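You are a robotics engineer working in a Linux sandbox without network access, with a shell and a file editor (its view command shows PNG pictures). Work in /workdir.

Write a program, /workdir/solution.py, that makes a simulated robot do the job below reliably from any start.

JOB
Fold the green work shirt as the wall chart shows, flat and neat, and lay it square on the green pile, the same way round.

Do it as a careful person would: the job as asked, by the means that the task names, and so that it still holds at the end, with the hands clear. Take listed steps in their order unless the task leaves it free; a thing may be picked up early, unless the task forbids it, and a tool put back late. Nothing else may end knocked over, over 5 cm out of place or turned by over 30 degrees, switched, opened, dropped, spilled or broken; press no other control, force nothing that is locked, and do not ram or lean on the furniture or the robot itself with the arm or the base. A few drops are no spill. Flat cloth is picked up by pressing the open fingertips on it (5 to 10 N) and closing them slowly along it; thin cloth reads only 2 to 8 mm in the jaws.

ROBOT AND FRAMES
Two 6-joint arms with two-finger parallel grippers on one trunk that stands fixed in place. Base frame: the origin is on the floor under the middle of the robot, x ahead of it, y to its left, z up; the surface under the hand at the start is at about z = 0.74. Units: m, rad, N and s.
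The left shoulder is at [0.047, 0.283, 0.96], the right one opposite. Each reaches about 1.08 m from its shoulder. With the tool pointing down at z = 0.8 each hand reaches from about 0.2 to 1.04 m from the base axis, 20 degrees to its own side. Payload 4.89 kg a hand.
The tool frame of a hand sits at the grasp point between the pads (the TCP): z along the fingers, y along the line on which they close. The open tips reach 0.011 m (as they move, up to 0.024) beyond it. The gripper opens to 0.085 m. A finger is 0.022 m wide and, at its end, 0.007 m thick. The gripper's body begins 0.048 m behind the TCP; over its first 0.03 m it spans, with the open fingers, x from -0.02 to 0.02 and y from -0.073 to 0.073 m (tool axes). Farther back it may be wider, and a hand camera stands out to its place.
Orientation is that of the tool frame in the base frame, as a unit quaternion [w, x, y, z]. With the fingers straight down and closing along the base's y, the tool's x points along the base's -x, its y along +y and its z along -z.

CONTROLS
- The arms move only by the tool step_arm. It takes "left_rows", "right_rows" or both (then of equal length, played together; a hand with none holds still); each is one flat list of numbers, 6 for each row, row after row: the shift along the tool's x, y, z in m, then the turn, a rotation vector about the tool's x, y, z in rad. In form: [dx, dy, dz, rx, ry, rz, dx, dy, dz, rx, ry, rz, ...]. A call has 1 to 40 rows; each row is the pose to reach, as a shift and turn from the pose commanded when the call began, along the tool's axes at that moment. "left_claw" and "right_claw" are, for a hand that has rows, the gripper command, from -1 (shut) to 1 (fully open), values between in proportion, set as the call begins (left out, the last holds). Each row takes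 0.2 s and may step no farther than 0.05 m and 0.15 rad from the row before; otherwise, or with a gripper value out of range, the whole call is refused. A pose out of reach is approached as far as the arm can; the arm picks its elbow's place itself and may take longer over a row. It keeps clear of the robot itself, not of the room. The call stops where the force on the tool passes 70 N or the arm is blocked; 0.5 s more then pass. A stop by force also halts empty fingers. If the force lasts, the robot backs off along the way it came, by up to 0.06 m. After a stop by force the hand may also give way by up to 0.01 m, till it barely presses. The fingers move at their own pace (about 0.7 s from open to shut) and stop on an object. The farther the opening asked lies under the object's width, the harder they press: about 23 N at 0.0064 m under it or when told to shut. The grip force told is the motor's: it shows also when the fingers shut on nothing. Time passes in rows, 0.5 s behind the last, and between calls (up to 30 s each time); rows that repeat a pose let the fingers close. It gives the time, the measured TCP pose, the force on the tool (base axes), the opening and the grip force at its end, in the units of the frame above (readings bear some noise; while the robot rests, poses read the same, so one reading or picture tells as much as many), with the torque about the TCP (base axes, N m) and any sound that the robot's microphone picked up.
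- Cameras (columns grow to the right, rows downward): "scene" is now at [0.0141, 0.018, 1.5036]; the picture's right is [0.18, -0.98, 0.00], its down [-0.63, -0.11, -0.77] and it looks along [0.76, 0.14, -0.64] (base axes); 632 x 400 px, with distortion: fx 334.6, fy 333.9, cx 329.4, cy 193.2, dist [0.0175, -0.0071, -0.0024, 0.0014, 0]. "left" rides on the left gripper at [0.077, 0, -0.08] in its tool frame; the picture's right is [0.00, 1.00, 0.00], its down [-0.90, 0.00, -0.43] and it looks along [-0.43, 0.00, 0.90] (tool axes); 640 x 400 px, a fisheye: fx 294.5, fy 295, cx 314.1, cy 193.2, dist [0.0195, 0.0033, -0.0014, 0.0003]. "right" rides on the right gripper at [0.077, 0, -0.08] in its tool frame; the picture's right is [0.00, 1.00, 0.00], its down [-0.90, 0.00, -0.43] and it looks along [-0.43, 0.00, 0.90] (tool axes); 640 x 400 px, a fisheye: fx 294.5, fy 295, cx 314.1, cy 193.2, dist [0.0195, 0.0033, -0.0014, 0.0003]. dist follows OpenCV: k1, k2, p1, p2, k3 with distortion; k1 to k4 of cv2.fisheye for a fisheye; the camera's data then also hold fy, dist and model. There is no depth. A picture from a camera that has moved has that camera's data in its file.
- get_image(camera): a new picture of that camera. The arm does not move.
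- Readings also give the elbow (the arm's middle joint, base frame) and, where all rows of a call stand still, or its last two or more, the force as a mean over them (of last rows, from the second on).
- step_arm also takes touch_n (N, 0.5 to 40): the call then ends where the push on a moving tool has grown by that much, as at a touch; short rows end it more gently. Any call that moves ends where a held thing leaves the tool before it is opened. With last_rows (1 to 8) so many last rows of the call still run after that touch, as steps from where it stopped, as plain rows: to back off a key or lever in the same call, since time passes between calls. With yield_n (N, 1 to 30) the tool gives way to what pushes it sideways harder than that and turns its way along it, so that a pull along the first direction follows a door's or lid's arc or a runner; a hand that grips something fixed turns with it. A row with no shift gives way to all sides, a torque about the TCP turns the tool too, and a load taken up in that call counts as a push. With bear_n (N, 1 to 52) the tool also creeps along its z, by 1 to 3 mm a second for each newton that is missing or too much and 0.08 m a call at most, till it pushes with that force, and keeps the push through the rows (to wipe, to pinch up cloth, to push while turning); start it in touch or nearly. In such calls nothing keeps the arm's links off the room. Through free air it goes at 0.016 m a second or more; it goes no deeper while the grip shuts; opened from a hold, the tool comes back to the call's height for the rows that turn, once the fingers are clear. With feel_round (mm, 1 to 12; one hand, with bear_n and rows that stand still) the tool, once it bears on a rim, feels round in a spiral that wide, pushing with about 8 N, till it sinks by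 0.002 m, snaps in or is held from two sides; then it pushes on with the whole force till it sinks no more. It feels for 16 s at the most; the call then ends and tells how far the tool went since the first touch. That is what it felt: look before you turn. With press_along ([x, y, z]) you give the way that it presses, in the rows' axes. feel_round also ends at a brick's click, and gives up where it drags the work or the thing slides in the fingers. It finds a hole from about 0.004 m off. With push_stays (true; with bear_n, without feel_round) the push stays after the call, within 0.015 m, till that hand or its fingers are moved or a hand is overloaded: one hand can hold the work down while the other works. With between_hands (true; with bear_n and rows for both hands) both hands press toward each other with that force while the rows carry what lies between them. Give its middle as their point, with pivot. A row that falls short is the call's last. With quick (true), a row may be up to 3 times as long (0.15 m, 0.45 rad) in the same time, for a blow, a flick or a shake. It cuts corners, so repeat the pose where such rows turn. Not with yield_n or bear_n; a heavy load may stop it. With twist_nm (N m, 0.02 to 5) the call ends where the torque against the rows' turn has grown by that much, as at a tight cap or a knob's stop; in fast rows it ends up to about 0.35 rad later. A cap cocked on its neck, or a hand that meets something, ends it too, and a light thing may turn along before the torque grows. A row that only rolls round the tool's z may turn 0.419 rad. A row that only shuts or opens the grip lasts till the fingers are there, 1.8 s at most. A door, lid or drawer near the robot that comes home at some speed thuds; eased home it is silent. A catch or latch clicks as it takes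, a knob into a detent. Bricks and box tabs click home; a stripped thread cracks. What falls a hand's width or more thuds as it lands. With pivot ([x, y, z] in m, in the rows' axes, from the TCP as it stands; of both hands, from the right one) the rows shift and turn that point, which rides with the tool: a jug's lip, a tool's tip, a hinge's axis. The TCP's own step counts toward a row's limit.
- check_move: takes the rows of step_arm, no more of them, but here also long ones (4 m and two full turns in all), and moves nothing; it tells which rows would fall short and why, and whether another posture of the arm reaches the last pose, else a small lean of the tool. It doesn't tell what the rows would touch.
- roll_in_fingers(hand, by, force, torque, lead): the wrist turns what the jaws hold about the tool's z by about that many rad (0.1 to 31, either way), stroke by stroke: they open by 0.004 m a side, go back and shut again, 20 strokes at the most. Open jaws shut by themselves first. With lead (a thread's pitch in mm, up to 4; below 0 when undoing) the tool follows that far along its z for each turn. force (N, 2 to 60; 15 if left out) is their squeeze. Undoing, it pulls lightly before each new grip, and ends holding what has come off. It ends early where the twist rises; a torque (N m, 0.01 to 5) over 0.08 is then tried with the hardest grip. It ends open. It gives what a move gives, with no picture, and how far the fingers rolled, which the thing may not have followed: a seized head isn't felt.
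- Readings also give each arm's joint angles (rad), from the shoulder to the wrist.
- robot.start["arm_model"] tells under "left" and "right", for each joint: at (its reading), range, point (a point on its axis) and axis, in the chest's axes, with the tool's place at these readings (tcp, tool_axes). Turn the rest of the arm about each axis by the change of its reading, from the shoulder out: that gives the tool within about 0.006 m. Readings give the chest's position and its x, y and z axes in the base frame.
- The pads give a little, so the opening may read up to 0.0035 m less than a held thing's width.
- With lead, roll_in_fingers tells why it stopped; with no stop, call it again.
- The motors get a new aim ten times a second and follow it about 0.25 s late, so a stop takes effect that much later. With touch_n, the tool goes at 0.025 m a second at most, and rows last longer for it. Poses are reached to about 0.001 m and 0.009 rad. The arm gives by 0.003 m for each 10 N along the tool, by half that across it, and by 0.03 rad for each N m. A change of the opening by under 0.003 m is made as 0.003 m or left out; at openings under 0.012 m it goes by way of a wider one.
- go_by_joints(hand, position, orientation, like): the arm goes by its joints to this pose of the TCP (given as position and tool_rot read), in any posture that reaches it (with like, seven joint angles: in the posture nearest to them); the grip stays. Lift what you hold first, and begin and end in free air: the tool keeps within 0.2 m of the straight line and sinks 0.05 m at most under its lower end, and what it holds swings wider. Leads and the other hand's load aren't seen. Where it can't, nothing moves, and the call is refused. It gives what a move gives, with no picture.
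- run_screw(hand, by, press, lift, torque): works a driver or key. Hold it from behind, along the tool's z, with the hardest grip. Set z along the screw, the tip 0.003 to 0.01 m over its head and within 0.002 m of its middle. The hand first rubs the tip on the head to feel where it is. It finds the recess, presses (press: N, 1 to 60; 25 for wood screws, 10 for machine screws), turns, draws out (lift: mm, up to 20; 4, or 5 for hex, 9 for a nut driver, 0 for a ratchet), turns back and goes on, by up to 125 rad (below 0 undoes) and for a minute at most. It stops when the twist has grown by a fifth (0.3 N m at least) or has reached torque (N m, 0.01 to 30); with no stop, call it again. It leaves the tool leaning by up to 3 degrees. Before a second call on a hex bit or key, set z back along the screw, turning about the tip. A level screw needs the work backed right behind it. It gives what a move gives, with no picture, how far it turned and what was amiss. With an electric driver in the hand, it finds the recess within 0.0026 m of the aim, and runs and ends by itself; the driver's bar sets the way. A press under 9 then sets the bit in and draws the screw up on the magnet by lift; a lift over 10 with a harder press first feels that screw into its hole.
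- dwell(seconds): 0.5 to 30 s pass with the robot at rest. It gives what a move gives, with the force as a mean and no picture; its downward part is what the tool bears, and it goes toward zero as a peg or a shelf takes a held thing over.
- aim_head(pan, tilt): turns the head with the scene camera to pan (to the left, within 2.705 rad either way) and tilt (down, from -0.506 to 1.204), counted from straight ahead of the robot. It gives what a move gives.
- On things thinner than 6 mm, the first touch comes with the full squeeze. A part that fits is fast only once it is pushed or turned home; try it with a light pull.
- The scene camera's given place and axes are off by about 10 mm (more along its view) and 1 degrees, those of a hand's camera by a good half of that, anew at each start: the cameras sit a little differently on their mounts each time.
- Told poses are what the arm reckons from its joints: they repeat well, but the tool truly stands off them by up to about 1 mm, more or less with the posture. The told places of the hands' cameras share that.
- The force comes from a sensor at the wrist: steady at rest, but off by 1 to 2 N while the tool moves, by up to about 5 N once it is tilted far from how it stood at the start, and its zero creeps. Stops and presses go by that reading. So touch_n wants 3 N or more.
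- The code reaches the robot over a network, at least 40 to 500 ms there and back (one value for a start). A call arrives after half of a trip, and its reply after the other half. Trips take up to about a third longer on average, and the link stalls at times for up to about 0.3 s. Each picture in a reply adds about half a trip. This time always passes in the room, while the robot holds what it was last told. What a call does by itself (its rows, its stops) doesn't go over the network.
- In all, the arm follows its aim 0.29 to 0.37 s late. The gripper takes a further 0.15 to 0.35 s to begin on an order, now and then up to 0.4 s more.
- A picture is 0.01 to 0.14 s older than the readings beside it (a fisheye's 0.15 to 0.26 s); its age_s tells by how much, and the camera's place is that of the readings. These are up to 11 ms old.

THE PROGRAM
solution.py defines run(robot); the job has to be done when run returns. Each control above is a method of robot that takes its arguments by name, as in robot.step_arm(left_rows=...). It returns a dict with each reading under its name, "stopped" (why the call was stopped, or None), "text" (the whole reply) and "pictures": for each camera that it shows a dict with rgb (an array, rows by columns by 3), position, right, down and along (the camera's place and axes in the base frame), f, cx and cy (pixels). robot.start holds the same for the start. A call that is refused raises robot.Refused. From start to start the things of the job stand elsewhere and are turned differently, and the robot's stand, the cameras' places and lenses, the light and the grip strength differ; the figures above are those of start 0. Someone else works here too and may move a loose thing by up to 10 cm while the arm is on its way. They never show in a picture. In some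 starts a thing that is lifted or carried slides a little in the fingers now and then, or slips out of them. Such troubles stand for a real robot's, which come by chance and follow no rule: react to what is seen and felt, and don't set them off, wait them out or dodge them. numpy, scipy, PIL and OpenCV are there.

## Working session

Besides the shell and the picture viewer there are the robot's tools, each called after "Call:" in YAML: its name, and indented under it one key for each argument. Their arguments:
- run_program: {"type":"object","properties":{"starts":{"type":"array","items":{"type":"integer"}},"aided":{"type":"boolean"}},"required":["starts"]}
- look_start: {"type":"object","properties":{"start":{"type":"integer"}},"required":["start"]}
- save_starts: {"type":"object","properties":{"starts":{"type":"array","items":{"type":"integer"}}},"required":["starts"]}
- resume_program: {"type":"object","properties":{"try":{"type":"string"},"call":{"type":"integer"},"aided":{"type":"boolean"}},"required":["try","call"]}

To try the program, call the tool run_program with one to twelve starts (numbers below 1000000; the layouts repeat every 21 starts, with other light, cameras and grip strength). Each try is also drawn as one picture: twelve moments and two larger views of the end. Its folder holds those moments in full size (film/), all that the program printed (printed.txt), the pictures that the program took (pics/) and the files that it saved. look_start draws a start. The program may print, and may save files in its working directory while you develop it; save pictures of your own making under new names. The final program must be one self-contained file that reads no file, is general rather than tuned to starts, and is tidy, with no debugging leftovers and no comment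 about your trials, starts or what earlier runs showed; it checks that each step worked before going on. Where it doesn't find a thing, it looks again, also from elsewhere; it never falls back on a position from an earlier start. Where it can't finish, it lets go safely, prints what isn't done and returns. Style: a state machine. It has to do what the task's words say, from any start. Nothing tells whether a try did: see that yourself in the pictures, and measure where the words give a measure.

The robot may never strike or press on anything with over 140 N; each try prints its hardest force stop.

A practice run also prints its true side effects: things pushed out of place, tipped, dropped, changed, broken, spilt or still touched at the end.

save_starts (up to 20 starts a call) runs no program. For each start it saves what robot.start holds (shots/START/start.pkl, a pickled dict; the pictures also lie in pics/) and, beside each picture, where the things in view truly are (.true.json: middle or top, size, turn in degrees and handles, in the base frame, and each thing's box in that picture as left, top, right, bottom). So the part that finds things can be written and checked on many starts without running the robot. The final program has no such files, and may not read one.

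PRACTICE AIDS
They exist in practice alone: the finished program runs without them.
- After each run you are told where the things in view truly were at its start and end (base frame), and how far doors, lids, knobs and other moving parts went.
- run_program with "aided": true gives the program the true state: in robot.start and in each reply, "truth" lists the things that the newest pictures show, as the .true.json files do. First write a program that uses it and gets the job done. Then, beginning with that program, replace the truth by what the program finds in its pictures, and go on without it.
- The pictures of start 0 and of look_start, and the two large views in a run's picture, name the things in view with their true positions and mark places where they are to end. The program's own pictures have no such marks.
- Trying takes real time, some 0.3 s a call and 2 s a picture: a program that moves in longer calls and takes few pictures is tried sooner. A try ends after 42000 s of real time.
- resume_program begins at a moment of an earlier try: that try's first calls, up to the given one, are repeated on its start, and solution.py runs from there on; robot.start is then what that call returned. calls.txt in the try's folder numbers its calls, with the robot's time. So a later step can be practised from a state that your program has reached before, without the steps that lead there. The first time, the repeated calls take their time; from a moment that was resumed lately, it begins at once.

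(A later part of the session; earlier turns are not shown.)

Call:
run_program:
  starts: [210,211,215,216,217,219,221,223,224,226,227,229]
  aided: false

```text
start 210: the program ran to its end; ended at 274 s after 132 calls; force stops 0; side effects: none; picture: runs/024_start210/film.png
truly, at the start (base frame, m): green work shirt middle [0.707, 0.034, 0.781], its own corners (two of the hem, then the upper outer ends) [[0.564, 0.043, 0.742], [0.702, 0.052, 0.741], [0.642, -0.062, 0.743], [0.62, 0.093, 0.741]], the middle of its top edge [0.844, 0.06, 0.749], 13% lying open; red clamp middle [0.6, 0.455, 0.749], turned -90.0 degrees; nylon wheel middle [0.66, 0.525, 0.75], turned -90.0 degrees; brass bushing middle [0.48, 0.455, 0.75], turned -90.0 degrees; black pulley middle [0.535, 0.525, 0.749], turned -90.0 degrees; folded green shirt middle [0.68, -0.424, 0.769], turned -95.0 degrees; blue box inner wall middle [0.545, 0.602, 0.741], turned to -0.0 degrees (shut 90.0, open 0.0)
truly, at the end (base frame, m): green work shirt middle [0.653, -0.411, 0.789], its own corners (two of the hem, then the upper outer ends) [[0.81, -0.375, 0.787], [0.78, -0.515, 0.788], [0.691, -0.384, 0.784], [0.684, -0.455, 0.789]], the middle of its top edge [0.839, -0.418, 0.781], 30% lying open; folded green shirt middle [0.672, -0.418, 0.769], turned -93.0 degrees; folded green shirt middle [0.689, -0.426, 0.749], turned -95.0 degrees
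truly, parts that move: blue box inner wall turns from 90 (shut) to 0 (open) degrees: -0 at the start, -0 to -0 on the way, -0 at the end; blue box wall top turns from 90 (shut) to 0 (open) degrees: -0 at the start, -0 to -0 on the way, -0 at the end; blue box right front ear turns from 90 (shut) to 0 (open) degrees: -0 at the start, -0 to -0 on the way, -0 at the end; blue box front wall turns from 90 (shut) to 0 (open) degrees: -0 at the start, -0 to -0 on the way, -0 at the end; blue box left front ear turns from 90 (shut) to 0 (open) degrees: -0 at the start, -0 to -0 on the way, -0 at the end; blue box left side turns from 90 (shut) to 0 (open) degrees: 0 at the start, 0 to 0 on the way, 0 at the end; blue box right side turns from 90 (shut) to 0 (open) degrees: 0 at the start, 0 to 0 on the way, 0 at the end
Done: the shirt lies folded on the pile.

start 211: the program ran to its end; ended at 285 s after 150 calls; force stops 0; side effects: none; picture: runs/024_start211/film.png
truly, at the start (base frame, m): green work shirt middle [0.713, -0.326, 0.781], its own corners (two of the hem, then the upper outer ends) [[0.576, -0.284, 0.742], [0.713, -0.307, 0.741], [0.628, -0.404, 0.743], [0.642, -0.248, 0.741]], the middle of its top edge [0.853, -0.333, 0.749], 13% lying open; brass bushing middle [0.53, 0.105, 0.75], turned -90.0 degrees; red clamp middle [0.65, 0.105, 0.749], turned -90.0 degrees; black pulley middle [0.585, 0.175, 0.749], turned -90.0 degrees; bracket middle [0.47, 0.175, 0.749], turned -90.0 degrees; nylon wheel middle [0.71, 0.175, 0.75], turned -90.0 degrees; blue box inner wall middle [0.595, 0.252, 0.741], turned to -0.0 degrees (shut 90.0, open 0.0); blue box wall top middle [0.595, 0.279, 0.741], turned to -0.0 degrees (shut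 90.0, open 0.0)
truly, at the end (base frame, m): green work shirt middle [0.73, -0.743, 0.791], its own corners (two of the hem, then the upper outer ends) [[0.904, -0.703, 0.789], [0.867, -0.813, 0.787], [0.727, -0.756, 0.796], [0.754, -0.779, 0.791]], the middle of its top edge [0.91, -0.747, 0.783], 28% lying open; folded green shirt middle [0.748, -0.743, 0.769], turned -93.0 degrees; folded green shirt middle [0.736, -0.752, 0.749], turned -93.0 degrees
truly, parts that move: blue box inner wall turns from 90 (shut) to 0 (open) degrees: -0 at the start, -0 to -0 on the way, -0 at the end; blue box wall top turns from 90 (shut) to 0 (open) degrees: -0 at the start, -0 to -0 on the way, -0 at the end; blue box left front ear turns from 90 (shut) to 0 (open) degrees: -0 at the start, -0 to -0 on the way, -0 at the end; blue box front wall turns from 90 (shut) to 0 (open) degrees: -0 at the start, -0 to -0 on the way, -0 at the end; blue box right front ear turns from 90 (shut) to 0 (open) degrees: -0 at the start, -0 to -0 on the way, -0 at the end; blue box left side turns from 90 (shut) to 0 (open) degrees: 0 at the start, 0 to 0 on the way, 0 at the end; blue box right side turns from 90 (shut) to 0 (open) degrees: 0 at the start, 0 to 0 on the way, 0 at the end
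Done: the shirt lies folded on the pile.

start 215: the program ran to its end; ended at 616 s after 301 calls; force stops 0; side effects: none; picture: runs/024_start215/film.png
truly, at the start (base frame, m): green work shirt middle [0.572, 0.045, 0.781], its own corners (two of the hem, then the upper outer ends) [[0.432, 0.071, 0.742], [0.57, 0.063, 0.741], [0.496, -0.042, 0.743], [0.493, 0.115, 0.741]], the middle of its top edge [0.712, 0.054, 0.749], 13% lying open; red clamp middle [0.45, 0.405, 0.749], turned -90.0 degrees; folded green shirt middle [0.464, -0.38, 0.769], turned -90.0 degrees; folded green shirt middle [0.481, -0.376, 0.749], turned -92.0 degrees; nylon wheel middle [0.51, 0.475, 0.75], turned -90.0 degrees; brass bushing middle [0.33, 0.405, 0.75], turned -90.0 degrees; black pulley middle [0.385, 0.475, 0.749], turned -90.0 degrees
truly, at the end (base frame, m): green work shirt middle [0.729, -0.05, 0.754], its own corners (two of the hem, then the upper outer ends) [[0.818, -0.335, 0.745], [0.441, -0.268, 0.781], [0.713, -0.214, 0.751], [0.68, 0.185, 0.741]], the middle of its top edge [0.749, 0.16, 0.747], 41% lying open; folded green shirt middle [0.465, -0.393, 0.769], turned -89.0 degrees; folded green shirt middle [0.482, -0.389, 0.749], turned -92.0 degrees
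truly, parts that move: blue box inner wall turns from 90 (shut) to 0 (open) degrees: -0 at the start, -0 to -0 on the way, -0 at the end; blue box right front ear turns from 90 (shut) to 0 (open) degrees: -0 at the start, -0 to -0 on the way, -0 at the end; blue box wall top turns from 90 (shut) to 0 (open) degrees: -0 at the start, -0 to -0 on the way, -0 at the end; blue box front wall turns from 90 (shut) to 0 (open) degrees: -0 at the start, -0 to -0 on the way, -0 at the end; blue box left front ear turns from 90 (shut) to 0 (open) degrees: -0 at the start, -0 to -0 on the way, -0 at the end; blue box right side turns from 90 (shut) to 0 (open) degrees: 0 at the start, 0 to 0 on the way, 0 at the end; blue box left side turns from 90 (shut) to 0 (open) degrees: 0 at the start, 0 to 0 on the way, 0 at the end
check: the shirt does not lie square on the pile
check: the shirt does not lie square on the pile
check: the shirt does not lie square on the pile
lay_diagonal: the hands do not hold the right places
smooth_first_side: the first side is not folded in
smooth_first_side: the first side is not folded in
smooth_first_side: the first side is not folded in
take_second_corner: the second hem corner has not come out
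hang_by_hem: the hands do not hold the two hem corners
lay_diagonal: the hands do not hold the right places
take_second_corner: the second hem corner has not come out
take_second_corner: the second hem corner has not come out
take_second_corner: the second hem corner has not come out
take_tail: the shirt does not come open
Not done: folding the shirt onto the pile.

start 216: the program ran to its end; ended at 651 s after 291 calls; force stops 0; side effects: none; picture: runs/024_start216/film.png
truly, at the start (base frame, m): green work shirt middle [0.642, -0.005, 0.781], its own corners (two of the hem, then the upper outer ends) [[0.508, 0.044, 0.742], [0.643, 0.014, 0.741], [0.554, -0.078, 0.743], [0.576, 0.077, 0.741]], the middle of its top edge [0.782, -0.018, 0.749], 13% lying open; folded green shirt middle [0.681, -0.496, 0.769], turned -98.0 degrees; brass bushing middle [0.48, 0.355, 0.75], turned -90.0 degrees; red clamp middle [0.6, 0.355, 0.749], turned -90.0 degrees; folded green shirt middle [0.696, -0.496, 0.749], turned -101.0 degrees; black pulley middle [0.535, 0.425, 0.749], turned -90.0 degrees; bracket middle [0.42, 0.425, 0.749], turned -90.0 degrees; nylon wheel middle [0.66, 0.425, 0.75], turned -90.0 degrees; blue box inner wall middle [0.545, 0.502, 0.741], turned to -0.0 degrees (shut 90.0, open 0.0)
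truly, at the end (base frame, m): green work shirt middle [0.71, -0.087, 0.767], its own corners (two of the hem, then the upper outer ends) [[0.824, -0.063, 0.753], [0.723, -0.142, 0.742], [0.939, -0.125, 0.746], [0.425, 0.053, 0.752]], the middle of its top edge [0.731, -0.013, 0.748], 24% lying open; brass bushing middle [0.48, 0.355, 0.75], turned -90.0 degrees; red clamp middle [0.6, 0.355, 0.749], turned -90.0 degrees; bracket middle [0.42, 0.425, 0.749], turned -90.0 degrees; black pulley middle [0.535, 0.425, 0.749], turned -90.0 degrees
truly, parts that move: blue box inner wall turns from 90 (shut) to 0 (open) degrees: -0 at the start, -0 to -0 on the way, -0 at the end; blue box wall top turns from 90 (shut) to 0 (open) degrees: -0 at the start, -0 to -0 on the way, -0 at the end; blue box right front ear turns from 90 (shut) to 0 (open) degrees: -0 at the start, -0 to -0 on the way, -0 at the end; blue box left front ear turns from 90 (shut) to 0 (open) degrees: -0 at the start, -0 to -0 on the way, -0 at the end; blue box front wall turns from 90 (shut) to 0 (open) degrees: -0 at the start, -0 to -0 on the way, -0 at the end; blue box right side turns from 90 (shut) to 0 (open) degrees: 0 at the start, 0 to 0 on the way, 0 at the end; blue box left side turns from 90 (shut) to 0 (open) degrees: 0 at the start, 0 to 0 on the way, 0 at the end
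lay_face_down: the right hand is empty
measure_packet: the shoulders do not lie flat
measure_packet: the shoulders do not lie flat
measure_packet: a side of the shirt is not in sight
take_shoulder: the chest does not show
take_shoulder: the chest does not show
take_shoulder: the chest does not show
lay_diagonal: the hands do not hold the right places
take_shoulder: the chest does not show
take_shoulder: the chest does not show
take_shoulder: the chest does not show
Not done: folding the shirt onto the pile.

start 217: the program ran to its end; ended at 218 s after 111 calls; force stops 0; side effects: none; picture: runs/024_start217/film.png
truly, at the start (base frame, m): green work shirt middle [0.591, 0.063, 0.781], its own corners (two of the hem, then the upper outer ends) [[0.484, 0.157, 0.742], [0.599, 0.079, 0.741], [0.482, 0.026, 0.743], [0.559, 0.163, 0.741]], the middle of its top edge [0.716, -0.001, 0.749], 13% lying open; nylon wheel middle [0.56, 0.575, 0.75], turned -90.0 degrees; red clamp middle [0.5, 0.505, 0.749], turned -90.0 degrees; black pulley middle [0.435, 0.575, 0.749], turned -90.0 degrees; brass bushing middle [0.38, 0.505, 0.75], turned -90.0 degrees; blue box right front ear middle [0.561, 0.706, 0.741], turned to -0.0 degrees (shut 90.0, open 0.0); blue box inner wall middle [0.445, 0.652, 0.741], turned to -0.0 degrees (shut 90.0, open 0.0); blue box wall top middle [0.445, 0.679, 0.741], turned to -0.0 degrees (shut 90.0, open 0.0); folded green shirt middle [0.503, -0.384, 0.769], turned -91.0 degrees; folded green shirt middle [0.52, -0.382, 0.749], turned -94.0 degrees; blue box front wall middle [0.445, 0.707, 0.741], turned to -0.0 degrees (shut 90.0, open 0.0); bracket middle [0.32, 0.575, 0.749], turned -90.0 degrees
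truly, at the end (base frame, m): green work shirt middle [0.479, -0.389, 0.793], its own corners (two of the hem, then the upper outer ends) [[0.641, -0.335, 0.791], [0.598, -0.426, 0.792], [0.504, -0.407, 0.792], [0.513, -0.442, 0.793]], the middle of its top edge [0.662, -0.389, 0.781], 26% lying open; folded green shirt middle [0.503, -0.384, 0.769], turned -91.0 degrees; folded green shirt middle [0.52, -0.382, 0.749], turned -94.0 degrees
truly, parts that move: blue box right front ear turns from 90 (shut) to 0 (open) degrees: -0 at the start, -0 to -0 on the way, -0 at the end; blue box inner wall turns from 90 (shut) to 0 (open) degrees: -0 at the start, -0 to -0 on the way, -0 at the end; blue box wall top turns from 90 (shut) to 0 (open) degrees: -0 at the start, -0 to -0 on the way, -0 at the end; blue box front wall turns from 90 (shut) to 0 (open) degrees: -0 at the start, -0 to -0 on the way, -0 at the end; blue box left front ear turns from 90 (shut) to 0 (open) degrees: -0 at the start, -0 to -0 on the way, -0 at the end
Done: the shirt lies folded on the pile.

start 219: the program ran to its end; ended at 285 s after 144 calls; force stops 0; side effects: none; picture: runs/024_start219/film.png
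truly, at the start (base frame, m): green work shirt middle [0.812, -0.308, 0.781], its own corners (two of the hem, then the upper outer ends) [[0.67, -0.324, 0.742], [0.805, -0.291, 0.741], [0.765, -0.414, 0.743], [0.717, -0.265, 0.741]], the middle of its top edge [0.944, -0.259, 0.749], 13% lying open; brass bushing middle [0.58, 0.055, 0.75], turned -90.0 degrees; bracket middle [0.52, 0.125, 0.749], turned -90.0 degrees; red clamp middle [0.7, 0.055, 0.749], turned -90.0 degrees; black pulley middle [0.635, 0.125, 0.749], turned -90.0 degrees; nylon wheel middle [0.76, 0.125, 0.75], turned -90.0 degrees; blue box inner wall middle [0.645, 0.202, 0.741], turned to -0.0 degrees (shut 90.0, open 0.0); blue box wall top middle [0.645, 0.229, 0.741], turned to -0.0 degrees (shut 90.0, open 0.0); blue box left front ear middle [0.529, 0.256, 0.741], turned to -0.0 degrees (shut 90.0, open 0.0); blue box front wall middle [0.645, 0.257, 0.741], turned to -0.0 degrees (shut 90.0, open 0.0)
truly, at the end (base frame, m): green work shirt middle [0.746, -0.777, 0.789], its own corners (two of the hem, then the upper outer ends) [[0.911, -0.758, 0.787], [0.906, -0.843, 0.789], [0.752, -0.747, 0.788], [0.763, -0.81, 0.789]], the middle of its top edge [0.926, -0.758, 0.785], 29% lying open; folded green shirt middle [0.765, -0.776, 0.769], turned -85.0 degrees; folded green shirt middle [0.767, -0.774, 0.749], turned -88.0 degrees
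truly, parts that move: blue box inner wall turns from 90 (shut) to 0 (open) degrees: -0 at the start, -0 to -0 on the way, -0 at the end; blue box wall top turns from 90 (shut) to 0 (open) degrees: -0 at the start, -0 to -0 on the way, -0 at the end; blue box left front ear turns from 90 (shut) to 0 (open) degrees: -0 at the start, -0 to -0 on the way, -0 at the end; blue box front wall turns from 90 (shut) to 0 (open) degrees: -0 at the start, -0 to -0 on the way, -0 at the end; blue box right front ear turns from 90 (shut) to 0 (open) degrees: -0 at the start, -0 to -0 on the way, -0 at the end; blue box left side turns from 90 (shut) to 0 (open) degrees: 0 at the start, 0 to 0 on the way, 0 at the end; blue box right side turns from 90 (shut) to 0 (open) degrees: 0 at the start, 0 to 0 on the way, 0 at the end
Done: the shirt lies folded on the pile.

start 221: the program ran to its end; ended at 322 s after 154 calls; force stops 0; side effects: none; picture: runs/024_start221/film.png
truly, at the start (base frame, m): green work shirt middle [0.762, -0.218, 0.781], its own corners (two of the hem, then the upper outer ends) [[0.623, -0.189, 0.742], [0.76, -0.2, 0.741], [0.684, -0.304, 0.743], [0.685, -0.147, 0.741]], the middle of its top edge [0.902, -0.213, 0.749], 13% lying open; folded green shirt middle [0.731, -0.606, 0.769], turned -76.0 degrees; folded green shirt middle [0.744, -0.595, 0.749], turned -79.0 degrees; brass bushing middle [0.53, 0.205, 0.75], turned -90.0 degrees; red clamp middle [0.65, 0.205, 0.749], turned -90.0 degrees; black pulley middle [0.585, 0.275, 0.749], turned -90.0 degrees; bracket middle [0.47, 0.275, 0.749], turned -90.0 degrees; nylon wheel middle [0.71, 0.275, 0.75], turned -90.0 degrees
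truly, at the end (base frame, m): green work shirt middle [0.678, -0.597, 0.792], its own corners (two of the hem, then the upper outer ends) [[0.812, -0.487, 0.781], [0.501, -0.547, 0.762], [0.727, -0.728, 0.784], [0.724, -0.527, 0.78]], the middle of its top edge [0.88, -0.539, 0.781], 31% lying open; folded green shirt middle [0.728, -0.597, 0.769], turned -74.0 degrees; folded green shirt middle [0.733, -0.599, 0.749], turned -76.0 degrees
truly, parts that move: blue box inner wall turns from 90 (shut) to 0 (open) degrees: -0 at the start, -0 to -0 on the way, -0 at the end; blue box wall top turns from 90 (shut) to 0 (open) degrees: -0 at the start, -0 to -0 on the way, -0 at the end; blue box right front ear turns from 90 (shut) to 0 (open) degrees: -0 at the start, -0 to -0 on the way, -0 at the end; blue box left front ear turns from 90 (shut) to 0 (open) degrees: -0 at the start, -0 to -0 on the way, -0 at the end; blue box front wall turns from 90 (shut) to 0 (open) degrees: -0 at the start, -0 to -0 on the way, -0 at the end; blue box left side turns from 90 (shut) to 0 (open) degrees: 0 at the start, 0 to 0 on the way, 0 at the end; blue box right side turns from 90 (shut) to 0 (open) degrees: 0 at the start, 0 to 0 on the way, 0 at the end
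Done: the shirt lies folded on the pile.

start 223: the program ran to its end; ended at 216 s after 113 calls; force stops 0; side effects: none; picture: runs/024_start223/film.png
truly, at the start (base frame, m): green work shirt middle [0.682, 0.033, 0.781], its own corners (two of the hem, then the upper outer ends) [[0.54, 0.018, 0.742], [0.675, 0.049, 0.741], [0.635, -0.073, 0.743], [0.587, 0.077, 0.741]], the middle of its top edge [0.814, 0.081, 0.749], 13% lying open; folded green shirt middle [0.559, -0.472, 0.769], turned -83.0 degrees; folded green shirt middle [0.574, -0.459, 0.749], turned -85.0 degrees; red clamp middle [0.55, 0.405, 0.749], turned -90.0 degrees; nylon wheel middle [0.61, 0.475, 0.75], turned -90.0 degrees; brass bushing middle [0.43, 0.405, 0.75], turned -90.0 degrees; black pulley middle [0.485, 0.475, 0.749], turned -90.0 degrees; blue box inner wall middle [0.495, 0.552, 0.741], turned to -0.0 degrees (shut 90.0, open 0.0); bracket middle [0.37, 0.475, 0.749], turned -90.0 degrees
truly, at the end (base frame, m): green work shirt middle [0.539, -0.475, 0.791], its own corners (two of the hem, then the upper outer ends) [[0.693, -0.398, 0.795], [0.667, -0.527, 0.789], [0.563, -0.433, 0.784], [0.564, -0.518, 0.801]], the middle of its top edge [0.721, -0.453, 0.781], 28% lying open; folded green shirt middle [0.559, -0.472, 0.769], turned -83.0 degrees; folded green shirt middle [0.574, -0.459, 0.749], turned -85.0 degrees
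truly, parts that move: blue box inner wall turns from 90 (shut) to 0 (open) degrees: -0 at the start, -0 to -0 on the way, -0 at the end; blue box right front ear turns from 90 (shut) to 0 (open) degrees: -0 at the start, -0 to -0 on the way, -0 at the end; blue box wall top turns from 90 (shut) to 0 (open) degrees: -0 at the start, -0 to -0 on the way, -0 at the end; blue box front wall turns from 90 (shut) to 0 (open) degrees: -0 at the start, -0 to -0 on the way, -0 at the end; blue box left front ear turns from 90 (shut) to 0 (open) degrees: -0 at the start, -0 to -0 on the way, -0 at the end; blue box left side turns from 90 (shut) to 0 (open) degrees: 0 at the start, 0 to 0 on the way, 0 at the end; blue box right side turns from 90 (shut) to 0 (open) degrees: 0 at the start, 0 to 0 on the way, 0 at the end
Done: the shirt lies folded on the pile.

start 224: the program ran to its end; ended at 217 s after 118 calls; force stops 0; side effects: none; picture: runs/024_start224/film.png
truly, at the start (base frame, m): green work shirt middle [0.648, -0.079, 0.781], its own corners (two of the hem, then the upper outer ends) [[0.508, -0.049, 0.742], [0.646, -0.06, 0.741], [0.57, -0.164, 0.743], [0.571, -0.007, 0.741]], the middle of its top edge [0.788, -0.073, 0.749], 13% lying open; folded green shirt middle [0.462, -0.44, 0.769], turned -91.0 degrees; folded green shirt middle [0.479, -0.438, 0.749], turned -93.0 degrees; red clamp middle [0.5, 0.355, 0.749], turned -90.0 degrees; brass bushing middle [0.38, 0.355, 0.75], turned -90.0 degrees; nylon wheel middle [0.56, 0.425, 0.75], turned -90.0 degrees; black pulley middle [0.435, 0.425, 0.749], turned -90.0 degrees
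truly, at the end (base frame, m): green work shirt middle [0.44, -0.444, 0.79], its own corners (two of the hem, then the upper outer ends) [[0.602, -0.371, 0.791], [0.565, -0.496, 0.788], [0.441, -0.442, 0.785], [0.47, -0.46, 0.79]], the middle of its top edge [0.624, -0.439, 0.781], 29% lying open; folded green shirt middle [0.462, -0.44, 0.769], turned -91.0 degrees; folded green shirt middle [0.479, -0.438, 0.749], turned -93.0 degrees
truly, parts that move: blue box inner wall turns from 90 (shut) to 0 (open) degrees: -0 at the start, -0 to -0 on the way, -0 at the end; blue box wall top turns from 90 (shut) to 0 (open) degrees: -0 at the start, -0 to -0 on the way, -0 at the end; blue box right front ear turns from 90 (shut) to 0 (open) degrees: -0 at the start, -0 to -0 on the way, -0 at the end; blue box left front ear turns from 90 (shut) to 0 (open) degrees: -0 at the start, -0 to -0 on the way, -0 at the end; blue box front wall turns from 90 (shut) to 0 (open) degrees: -0 at the start, -0 to -0 on the way, -0 at the end; blue box right side turns from 90 (shut) to 0 (open) degrees: 0 at the start, 0 to 0 on the way, 0 at the end; blue box left side turns from 90 (shut) to 0 (open) degrees: 0 at the start, 0 to 0 on the way, 0 at the end
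Done: the shirt lies folded on the pile.

start 226: the program ran to its end; ended at 239 s after 128 calls; force stops 0; side effects: none; picture: runs/024_start226/film.png
truly, at the start (base frame, m): green work shirt middle [0.71, -0.102, 0.781], its own corners (two of the hem, then the upper outer ends) [[0.57, -0.077, 0.742], [0.708, -0.084, 0.741], [0.635, -0.19, 0.743], [0.631, -0.033, 0.741]], the middle of its top edge [0.85, -0.092, 0.749], 13% lying open; folded green shirt middle [0.626, -0.529, 0.769], turned -79.0 degrees; folded green shirt middle [0.64, -0.515, 0.749], turned -82.0 degrees; red clamp middle [0.6, 0.355, 0.749], turned -90.0 degrees; brass bushing middle [0.48, 0.355, 0.75], turned -90.0 degrees
truly, at the end (base frame, m): green work shirt middle [0.589, -0.527, 0.79], its own corners (two of the hem, then the upper outer ends) [[0.716, -0.457, 0.789], [0.764, -0.589, 0.79], [0.565, -0.477, 0.789], [0.642, -0.536, 0.797]], the middle of its top edge [0.771, -0.5, 0.781], 29% lying open; folded green shirt middle [0.614, -0.524, 0.769], turned -77.0 degrees; folded green shirt middle [0.629, -0.519, 0.749], turned -80.0 degrees
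truly, parts that move: blue box inner wall turns from 90 (shut) to 0 (open) degrees: -0 at the start, -0 to -0 on the way, -0 at the end; blue box wall top turns from 90 (shut) to 0 (open) degrees: -0 at the start, -0 to -0 on the way, -0 at the end; blue box right front ear turns from 90 (shut) to 0 (open) degrees: -0 at the start, -0 to -0 on the way, -0 at the end; blue box front wall turns from 90 (shut) to 0 (open) degrees: -0 at the start, -0 to -0 on the way, -0 at the end; blue box left front ear turns from 90 (shut) to 0 (open) degrees: -0 at the start, -0 to -0 on the way, -0 at the end; blue box left side turns from 90 (shut) to 0 (open) degrees: 0 at the start, 0 to 0 on the way, 0 at the end; blue box right side turns from 90 (shut) to 0 (open) degrees: 0 at the start, 0 to 0 on the way, 0 at the end
Done: the shirt lies folded on the pile.

start 227: the program ran to its end; ended at 228 s after 111 calls; force stops 0; side effects: none; picture: runs/024_start227/film.png
truly, at the start (base frame, m): green work shirt middle [0.573, 0.043, 0.781], its own corners (two of the hem, then the upper outer ends) [[0.431, 0.058, 0.742], [0.57, 0.061, 0.741], [0.505, -0.05, 0.743], [0.489, 0.106, 0.741]], the middle of its top edge [0.712, 0.063, 0.749], 13% lying open; red clamp middle [0.45, 0.405, 0.749], turned -90.0 degrees; nylon wheel middle [0.51, 0.475, 0.75], turned -90.0 degrees; folded green shirt middle [0.484, -0.481, 0.769], turned -82.0 degrees; folded green shirt middle [0.499, -0.467, 0.749], turned -85.0 degrees; brass bushing middle [0.33, 0.405, 0.75], turned -90.0 degrees; black pulley middle [0.385, 0.475, 0.749], turned -90.0 degrees
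truly, at the end (base frame, m): green work shirt middle [0.456, -0.488, 0.79], its own corners (two of the hem, then the upper outer ends) [[0.599, -0.428, 0.786], [0.582, -0.55, 0.79], [0.47, -0.462, 0.784], [0.458, -0.5, 0.789]], the middle of its top edge [0.638, -0.459, 0.781], 29% lying open; folded green shirt middle [0.485, -0.481, 0.769], turned -82.0 degrees; folded green shirt middle [0.499, -0.467, 0.749], turned -85.0 degrees
truly, parts that move: blue box inner wall turns from 90 (shut) to 0 (open) degrees: -0 at the start, -0 to -0 on the way, -0 at the end; blue box right front ear turns from 90 (shut) to 0 (open) degrees: -0 at the start, -0 to -0 on the way, -0 at the end; blue box wall top turns from 90 (shut) to 0 (open) degrees: -0 at the start, -0 to -0 on the way, -0 at the end; blue box front wall turns from 90 (shut) to 0 (open) degrees: -0 at the start, -0 to -0 on the way, -0 at the end; blue box left front ear turns from 90 (shut) to 0 (open) degrees: -0 at the start, -0 to -0 on the way, -0 at the end; blue box right side turns from 90 (shut) to 0 (open) degrees: 0 at the start, 0 to 0 on the way, 0 at the end; blue box left side turns from 90 (shut) to 0 (open) degrees: 0 at the start, 0 to 0 on the way, 0 at the end
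Done: the shirt lies folded on the pile.

start 229: the program ran to its end; ended at 534 s after 286 calls; force stops 0; side effects: none; picture: runs/024_start229/film.png
truly, at the start (base frame, m): green work shirt middle [0.722, -0.098, 0.781], its own corners (two of the hem, then the upper outer ends) [[0.589, -0.048, 0.742], [0.723, -0.079, 0.741], [0.633, -0.171, 0.743], [0.657, -0.016, 0.741]], the middle of its top edge [0.862, -0.112, 0.749], 13% lying open; folded green shirt middle [0.686, -0.51, 0.769], turned -79.0 degrees; red clamp middle [0.6, 0.355, 0.749], turned -90.0 degrees; brass bushing middle [0.48, 0.355, 0.75], turned -90.0 degrees; folded green shirt middle [0.699, -0.496, 0.749], turned -81.0 degrees; black pulley middle [0.535, 0.425, 0.749], turned -90.0 degrees; nylon wheel middle [0.66, 0.425, 0.75], turned -90.0 degrees; bracket middle [0.42, 0.425, 0.749], turned -90.0 degrees
truly, at the end (base frame, m): green work shirt middle [0.615, -0.481, 0.795], its own corners (two of the hem, then the upper outer ends) [[0.703, -0.383, 0.781], [0.442, -0.319, 0.752], [0.684, -0.67, 0.775], [0.626, -0.519, 0.78]], the middle of its top edge [0.833, -0.485, 0.781], 30% lying open; folded green shirt middle [0.679, -0.51, 0.769], turned -80.0 degrees; folded green shirt middle [0.692, -0.506, 0.749], turned -80.0 degrees
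truly, parts that move: blue box inner wall turns from 90 (shut) to 0 (open) degrees: -0 at the start, -0 to -0 on the way, -0 at the end; blue box wall top turns from 90 (shut) to 0 (open) degrees: -0 at the start, -0 to -0 on the way, -0 at the end; blue box right front ear turns from 90 (shut) to 0 (open) degrees: -0 at the start, -0 to -0 on the way, -0 at the end; blue box left front ear turns from 90 (shut) to 0 (open) degrees: -0 at the start, -0 to -0 on the way, -0 at the end; blue box front wall turns from 90 (shut) to 0 (open) degrees: -0 at the start, -0 to -0 on the way, -0 at the end; blue box left side turns from 90 (shut) to 0 (open) degrees: 0 at the start, 0 to 0 on the way, 0 at the end; blue box right side turns from 90 (shut) to 0 (open) degrees: 0 at the start, 0 to 0 on the way, 0 at the end
turn_over: the right hand did not catch the cloth
make_room: the left hand did not catch the cloth
turn_over: the right hand did not catch the cloth
measure_packet: the shoulders do not lie flat
measure_packet: the shoulders do not lie flat
measure_packet: the shoulders do not lie flat
check: the shirt does not lie square on the pile
check: the shirt does not lie square on the pile
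check: the shirt does not lie square on the pile
return_pile: the pile does not go where it is pushed
Not done: folding the shirt onto the pile.
Not done: putting the pile back in its place.
```

```bash
cd /workdir && ls runs/024_start215 runs/024_start221 && ls runs/024_start221/pics | wc -l && cat runs/024_start221/calls.txt | head -170 | cut -c1-220
```

```text
runs/024_start215:
calls.txt
film
film.png
pics
printed.txt
solution.py

runs/024_start221:
calls.txt
film
film.png
pics
printed.txt
solution.py
70
1 2.4 s step_arm
2 2.7 s get_image
3 3.2 s get_image
4 6.2 s step_arm
5 6.5 s get_image
6 7.2 s get_image
7 10.1 s aim_head
8 12.4 s step_arm
9 12.7 s get_image
10 13.2 s get_image
11 16.2 s step_arm
12 17.9 s step_arm
13 19.5 s step_arm
14 21.7 s step_arm
15 24.3 s step_arm
16 26.5 s step_arm
17 30.3 s step_arm
18 33.3 s step_arm
19 36.1 s step_arm
20 39.4 s step_arm
21 41.6 s step_arm
22 41.9 s get_image
23 44.5 s step_arm
24 47.4 s step_arm
25 50.0 s step_arm
26 52.4 s step_arm
27 54.4 s step_arm
28 56.0 s step_arm
29 56.3 s get_image
30 58.5 s step_arm
31 61.6 s step_arm
32 64.4 s step_arm
33 67.5 s step_arm
34 69.8 s step_arm
35 70.1 s get_image
36 72.8 s step_arm
37 74.4 s step_arm
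38 76.9 s step_arm
39 79.9 s step_arm
40 82.5 s step_arm
41 86.3 s step_arm
42 87.8 s step_arm
43 90.0 s step_arm
44 93.3 s step_arm
45 96.3 s step_arm
46 100.1 s step_arm
47 100.4 s get_image
48 103.1 s step_arm
49 105.4 s step_arm
50 108.2 s step_arm
51 110.8 s step_arm
52 114.7 s step_arm
53 117.5 s step_arm
54 117.8 s get_image
55 118.3 s get_image
56 121.0 s step_arm
57 122.6 s step_arm
58 125.5 s step_arm
59 127.8 s step_arm
60 130.2 s step_arm
61 134.1 s step_arm
62 134.5 s get_image
63 134.9 s get_image
64 139.4 s step_arm
65 142.3 s step_arm
66 145.6 s step_arm
67 148.6 s step_arm
68 152.0 s step_arm
69 154.6 s step_arm
70 154.9 s get_image
71 155.4 s get_image
72 159.1 s step_arm
73 160.7 s step_arm
74 162.9 s step_arm
75 164.7 s step_arm
76 169.2 s step_arm
77 172.7 s step_arm
78 173.1 s get_image
79 173.6 s get_image
80 175.8 s step_arm
81 178.1 s step_arm
82 180.2 s step_arm
83 183.3 s step_arm
84 185.4 s step_arm
85 188.6 s step_arm
86 188.9 s get_image
87 189.4 s get_image
88 192.4 s step_arm
89 195.2 s step_arm
90 197.7 s step_arm
91 199.7 s step_arm
92 202.2 s step_arm
93 202.5 s get_image
94 203.0 s get_image
95 206.3 s step_arm
96 207.9 s step_arm
97 211.5 s step_arm
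98 214.5 s step_arm
99 217.4 s step_arm
100 220.2 s step_arm
101 223.8 s step_arm
102 226.2 s step_arm
103 229.4 s step_arm
104 232.8 s step_arm
105 233.1 s get_image
106 233.6 s get_image
107 236.2 s step_arm
108 237.8 s step_arm
109 240.1 s step_arm
110 241.8 s step_arm
111 244.1 s step_arm
112 244.4 s get_image
113 244.8 s get_image
114 247.4 s step_arm
115 250.4 s step_arm
116 252.9 s step_arm
117 255.1 s step_arm
118 257.1 s step_arm
119 259.9 s step_arm
120 260.4 s get_image
121 260.8 s get_image
122 263.3 s step_arm
123 266.4 s step_arm
124 268.8 s step_arm
125 270.8 s step_arm
126 273.4 s step_arm
127 273.8 s get_image
128 274.2 s get_image
129 276.6 s step_arm
130 279.4 s step_arm
131 280.6 s step_arm
132 284.1 s step_arm
133 285.2 s step_arm
134 287.3 s step_arm
135 288.5 s step_arm
136 290.3 s step_arm
137 292.1 s step_arm
138 293.3 s step_arm
139 295.4 s step_arm
140 296.6 s step_arm
141 299.2 s step_arm
142 300.4 s step_arm
143 302.8 s step_arm
144 304.1 s step_arm
145 306.3 s step_arm
146 307.5 s step_arm
147 310.1 s step_arm
148 311.3 s step_arm
149 314.5 s step_arm
150 315.8 s step_arm
151 317.4 s step_arm
152 321.0 s step_arm
153 321.3 s get_image
154 321.8 s get_image
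```

View /workdir/runs/024_start221/film.png

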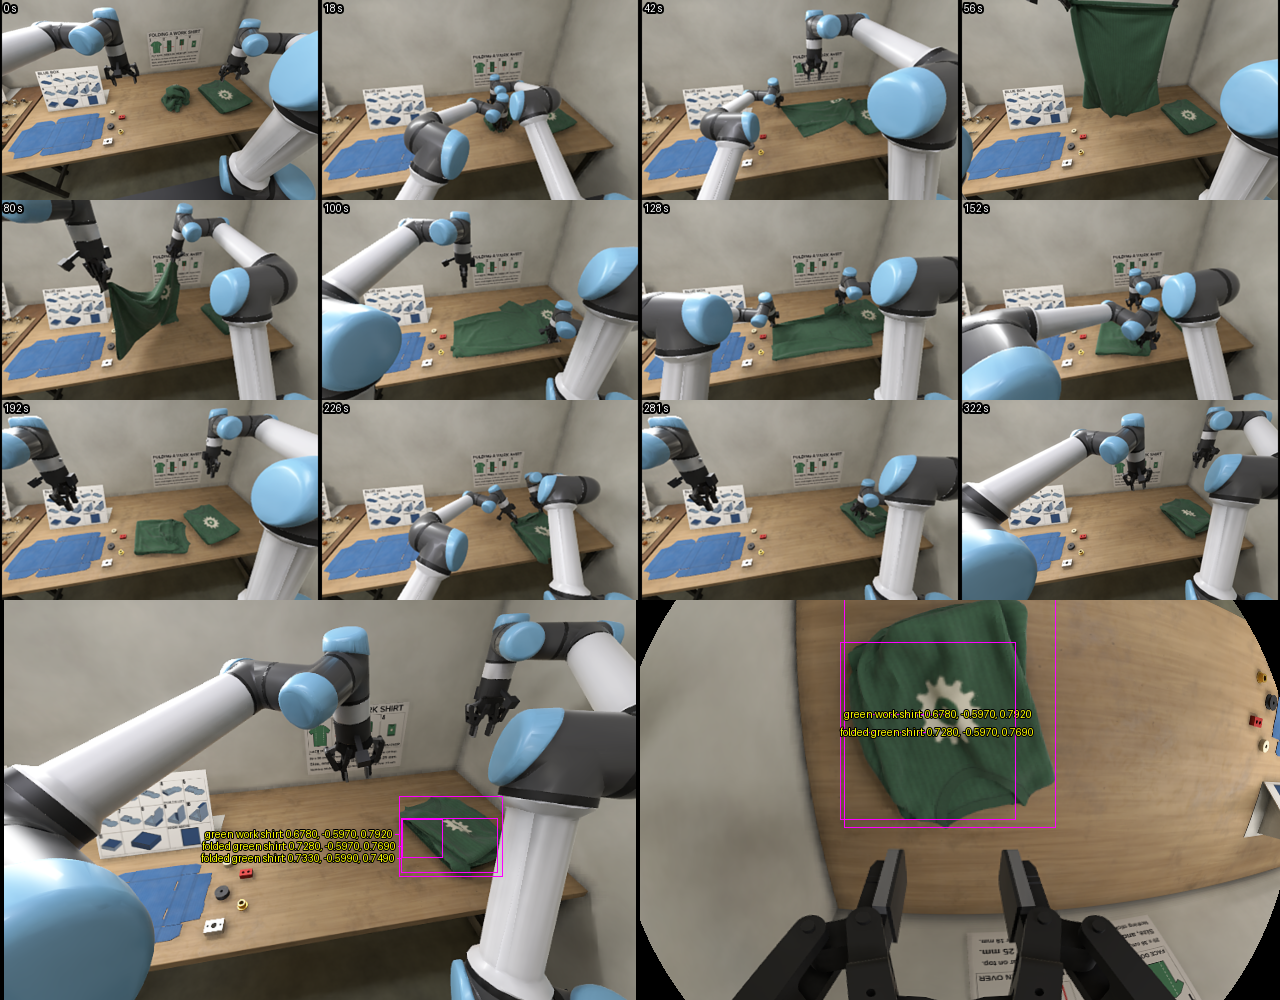

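```bash
cd /workdir && ls runs/024_start221/pics | grep png | tr '\n' ' '; echo; ls runs/024_start221/film | tr '\n' ' '; for s in 215 216 229; do echo; echo $s; ls runs/024_start$s/pics | grep png | tr '\n' ' '; done; ls dev | tr '\n' ' '; cat runs/024_start221/pics/070_left.json
```

```text
000_left.png 000_right.png 000_scene.png 002_left.png 003_right.png 006_left.png 007_right.png 011_left.png 012_right.png 029_right.png 038_scene.png 046_right.png 063_left.png 072_left.png 073_right.png 082_left.png 083_right.png 093_left.png 094_right.png 103_left.png 104_right.png 112_left.png 113_right.png 120_left.png 122_right.png 135_left.png 136_right.png 143_left.png 144_right.png 152_left.png 153_right.png 160_left.png 161_right.png 189_left.png 190_right.png 
00_0s.png 01_18s.png 02_42s.png 03_56s.png 04_80s.png 05_100s.png 06_128s.png 07_152s.png 08_192s.png 09_226s.png 10_281s.png 11_322s.png 
215
000_left.png 000_right.png 000_scene.png 002_left.png 003_right.png 005_left.png 007_right.png 010_left.png 011_right.png 026_right.png 034_scene.png 042_right.png 056_left.png 066_left.png 067_right.png 076_left.png 077_right.png 086_left.png 087_right.png 095_left.png 097_right.png 111_left.png 112_right.png 117_left.png 118_right.png 121_left.png 122_right.png 124_left.png 125_right.png 136_scene.png 141_left.png 153_scene.png 158_right.png 169_right.png 180_right.png 187_scene.png 193_left.png 194_right.png 202_scene.png 208_right.png 220_left.png 222_left.png 224_left.png 228_scene.png 233_left.png 244_right.png 255_right.png 257_right.png 271_left.png 272_right.png 280_scene.png 285_right.png 291_scene.png 296_left.png 306_scene.png 311_right.png 322_right.png 331_right.png 333_right.png 335_right.png 339_left.png 340_right.png 
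216
000_left.png 000_right.png 000_scene.png 002_left.png 003_right.png 006_left.png 007_right.png 011_left.png 012_right.png 029_right.png 036_scene.png 044_right.png 057_scene.png 063_right.png 077_right.png 090_right.png 096_scene.png 103_right.png 118_left.png 126_left.png 127_right.png 135_left.png 136_right.png 146_left.png 147_right.png 155_left.png 156_right.png 166_left.png 167_right.png 169_left.png 170_right.png 172_left.png 173_right.png 183_left.png 184_right.png 187_left.png 188_right.png 195_scene.png 200_right.png 208_scene.png 213_left.png 224_right.png 235_right.png 243_scene.png 249_right.png 251_right.png 253_right.png 259_scene.png 264_right.png 272_scene.png 277_left.png 284_scene.png 289_right.png 300_right.png 311_right.png 317_scene.png 323_right.png 325_right.png 327_right.png 
229
000_left.png 000_right.png 000_scene.png 002_left.png 003_right.png 005_left.png 006_right.png 010_left.png 011_right.png 027_right.png 036_scene.png 043_right.png 058_left.png 068_left.png 069_right.png 075_left.png 076_right.png 086_left.png 087_right.png 095_left.png 096_right.png 103_left.png 104_right.png 110_left.png 111_right.png 118_left.png 119_right.png 125_left.png 126_right.png 129_left.png 130_right.png 132_left.png 133_right.png 142_left.png 143_right.png 145_left.png 146_right.png 155_scene.png 160_right.png 168_scene.png 173_left.png 185_right.png 195_right.png 203_scene.png 209_right.png 221_left.png 228_left.png 229_right.png 236_left.png 237_right.png 246_left.png 247_right.png 255_left.png 256_right.png 263_left.png 264_right.png 276_left.png 277_right.png 283_left.png 284_right.png 286_left.png 287_right.png 289_left.png 290_right.png 299_left.png 300_right.png 306_left.png 307_right.png 313_left.png 314_right.png 321_left.png 322_right.png 328_left.png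 329_right.png b3.py base0.py c1.py c2.py c3.py chk_pile.py ck.py ck2.py dr.py e1.py e2.py e3.py edit21.py edit22.py edit23.py end.py endkin.py f2.py f3.py fake0.py fin.py fl.py g1.py h3.py hang.py hemkin.py hm.py kin0.py lat.py lg.py ln.py mkdebug.py mont.py o1.py ov.py pm.py reach9.py rv.py scan1.py scan2.py sh3.py sh4.py short.py short2.py solution_019.py sq.py src_007 src_008 src_016 src_017 src_018 src_019 src_021 src_022 src_023 stage.py t.py tp.py tr.py tv.py util.py v1.py v2.py v3.py vis0.py wl.py wl2.py wl3.py zo.py cat: runs/024_start221/pics/070_left.json: No such file or directory
```

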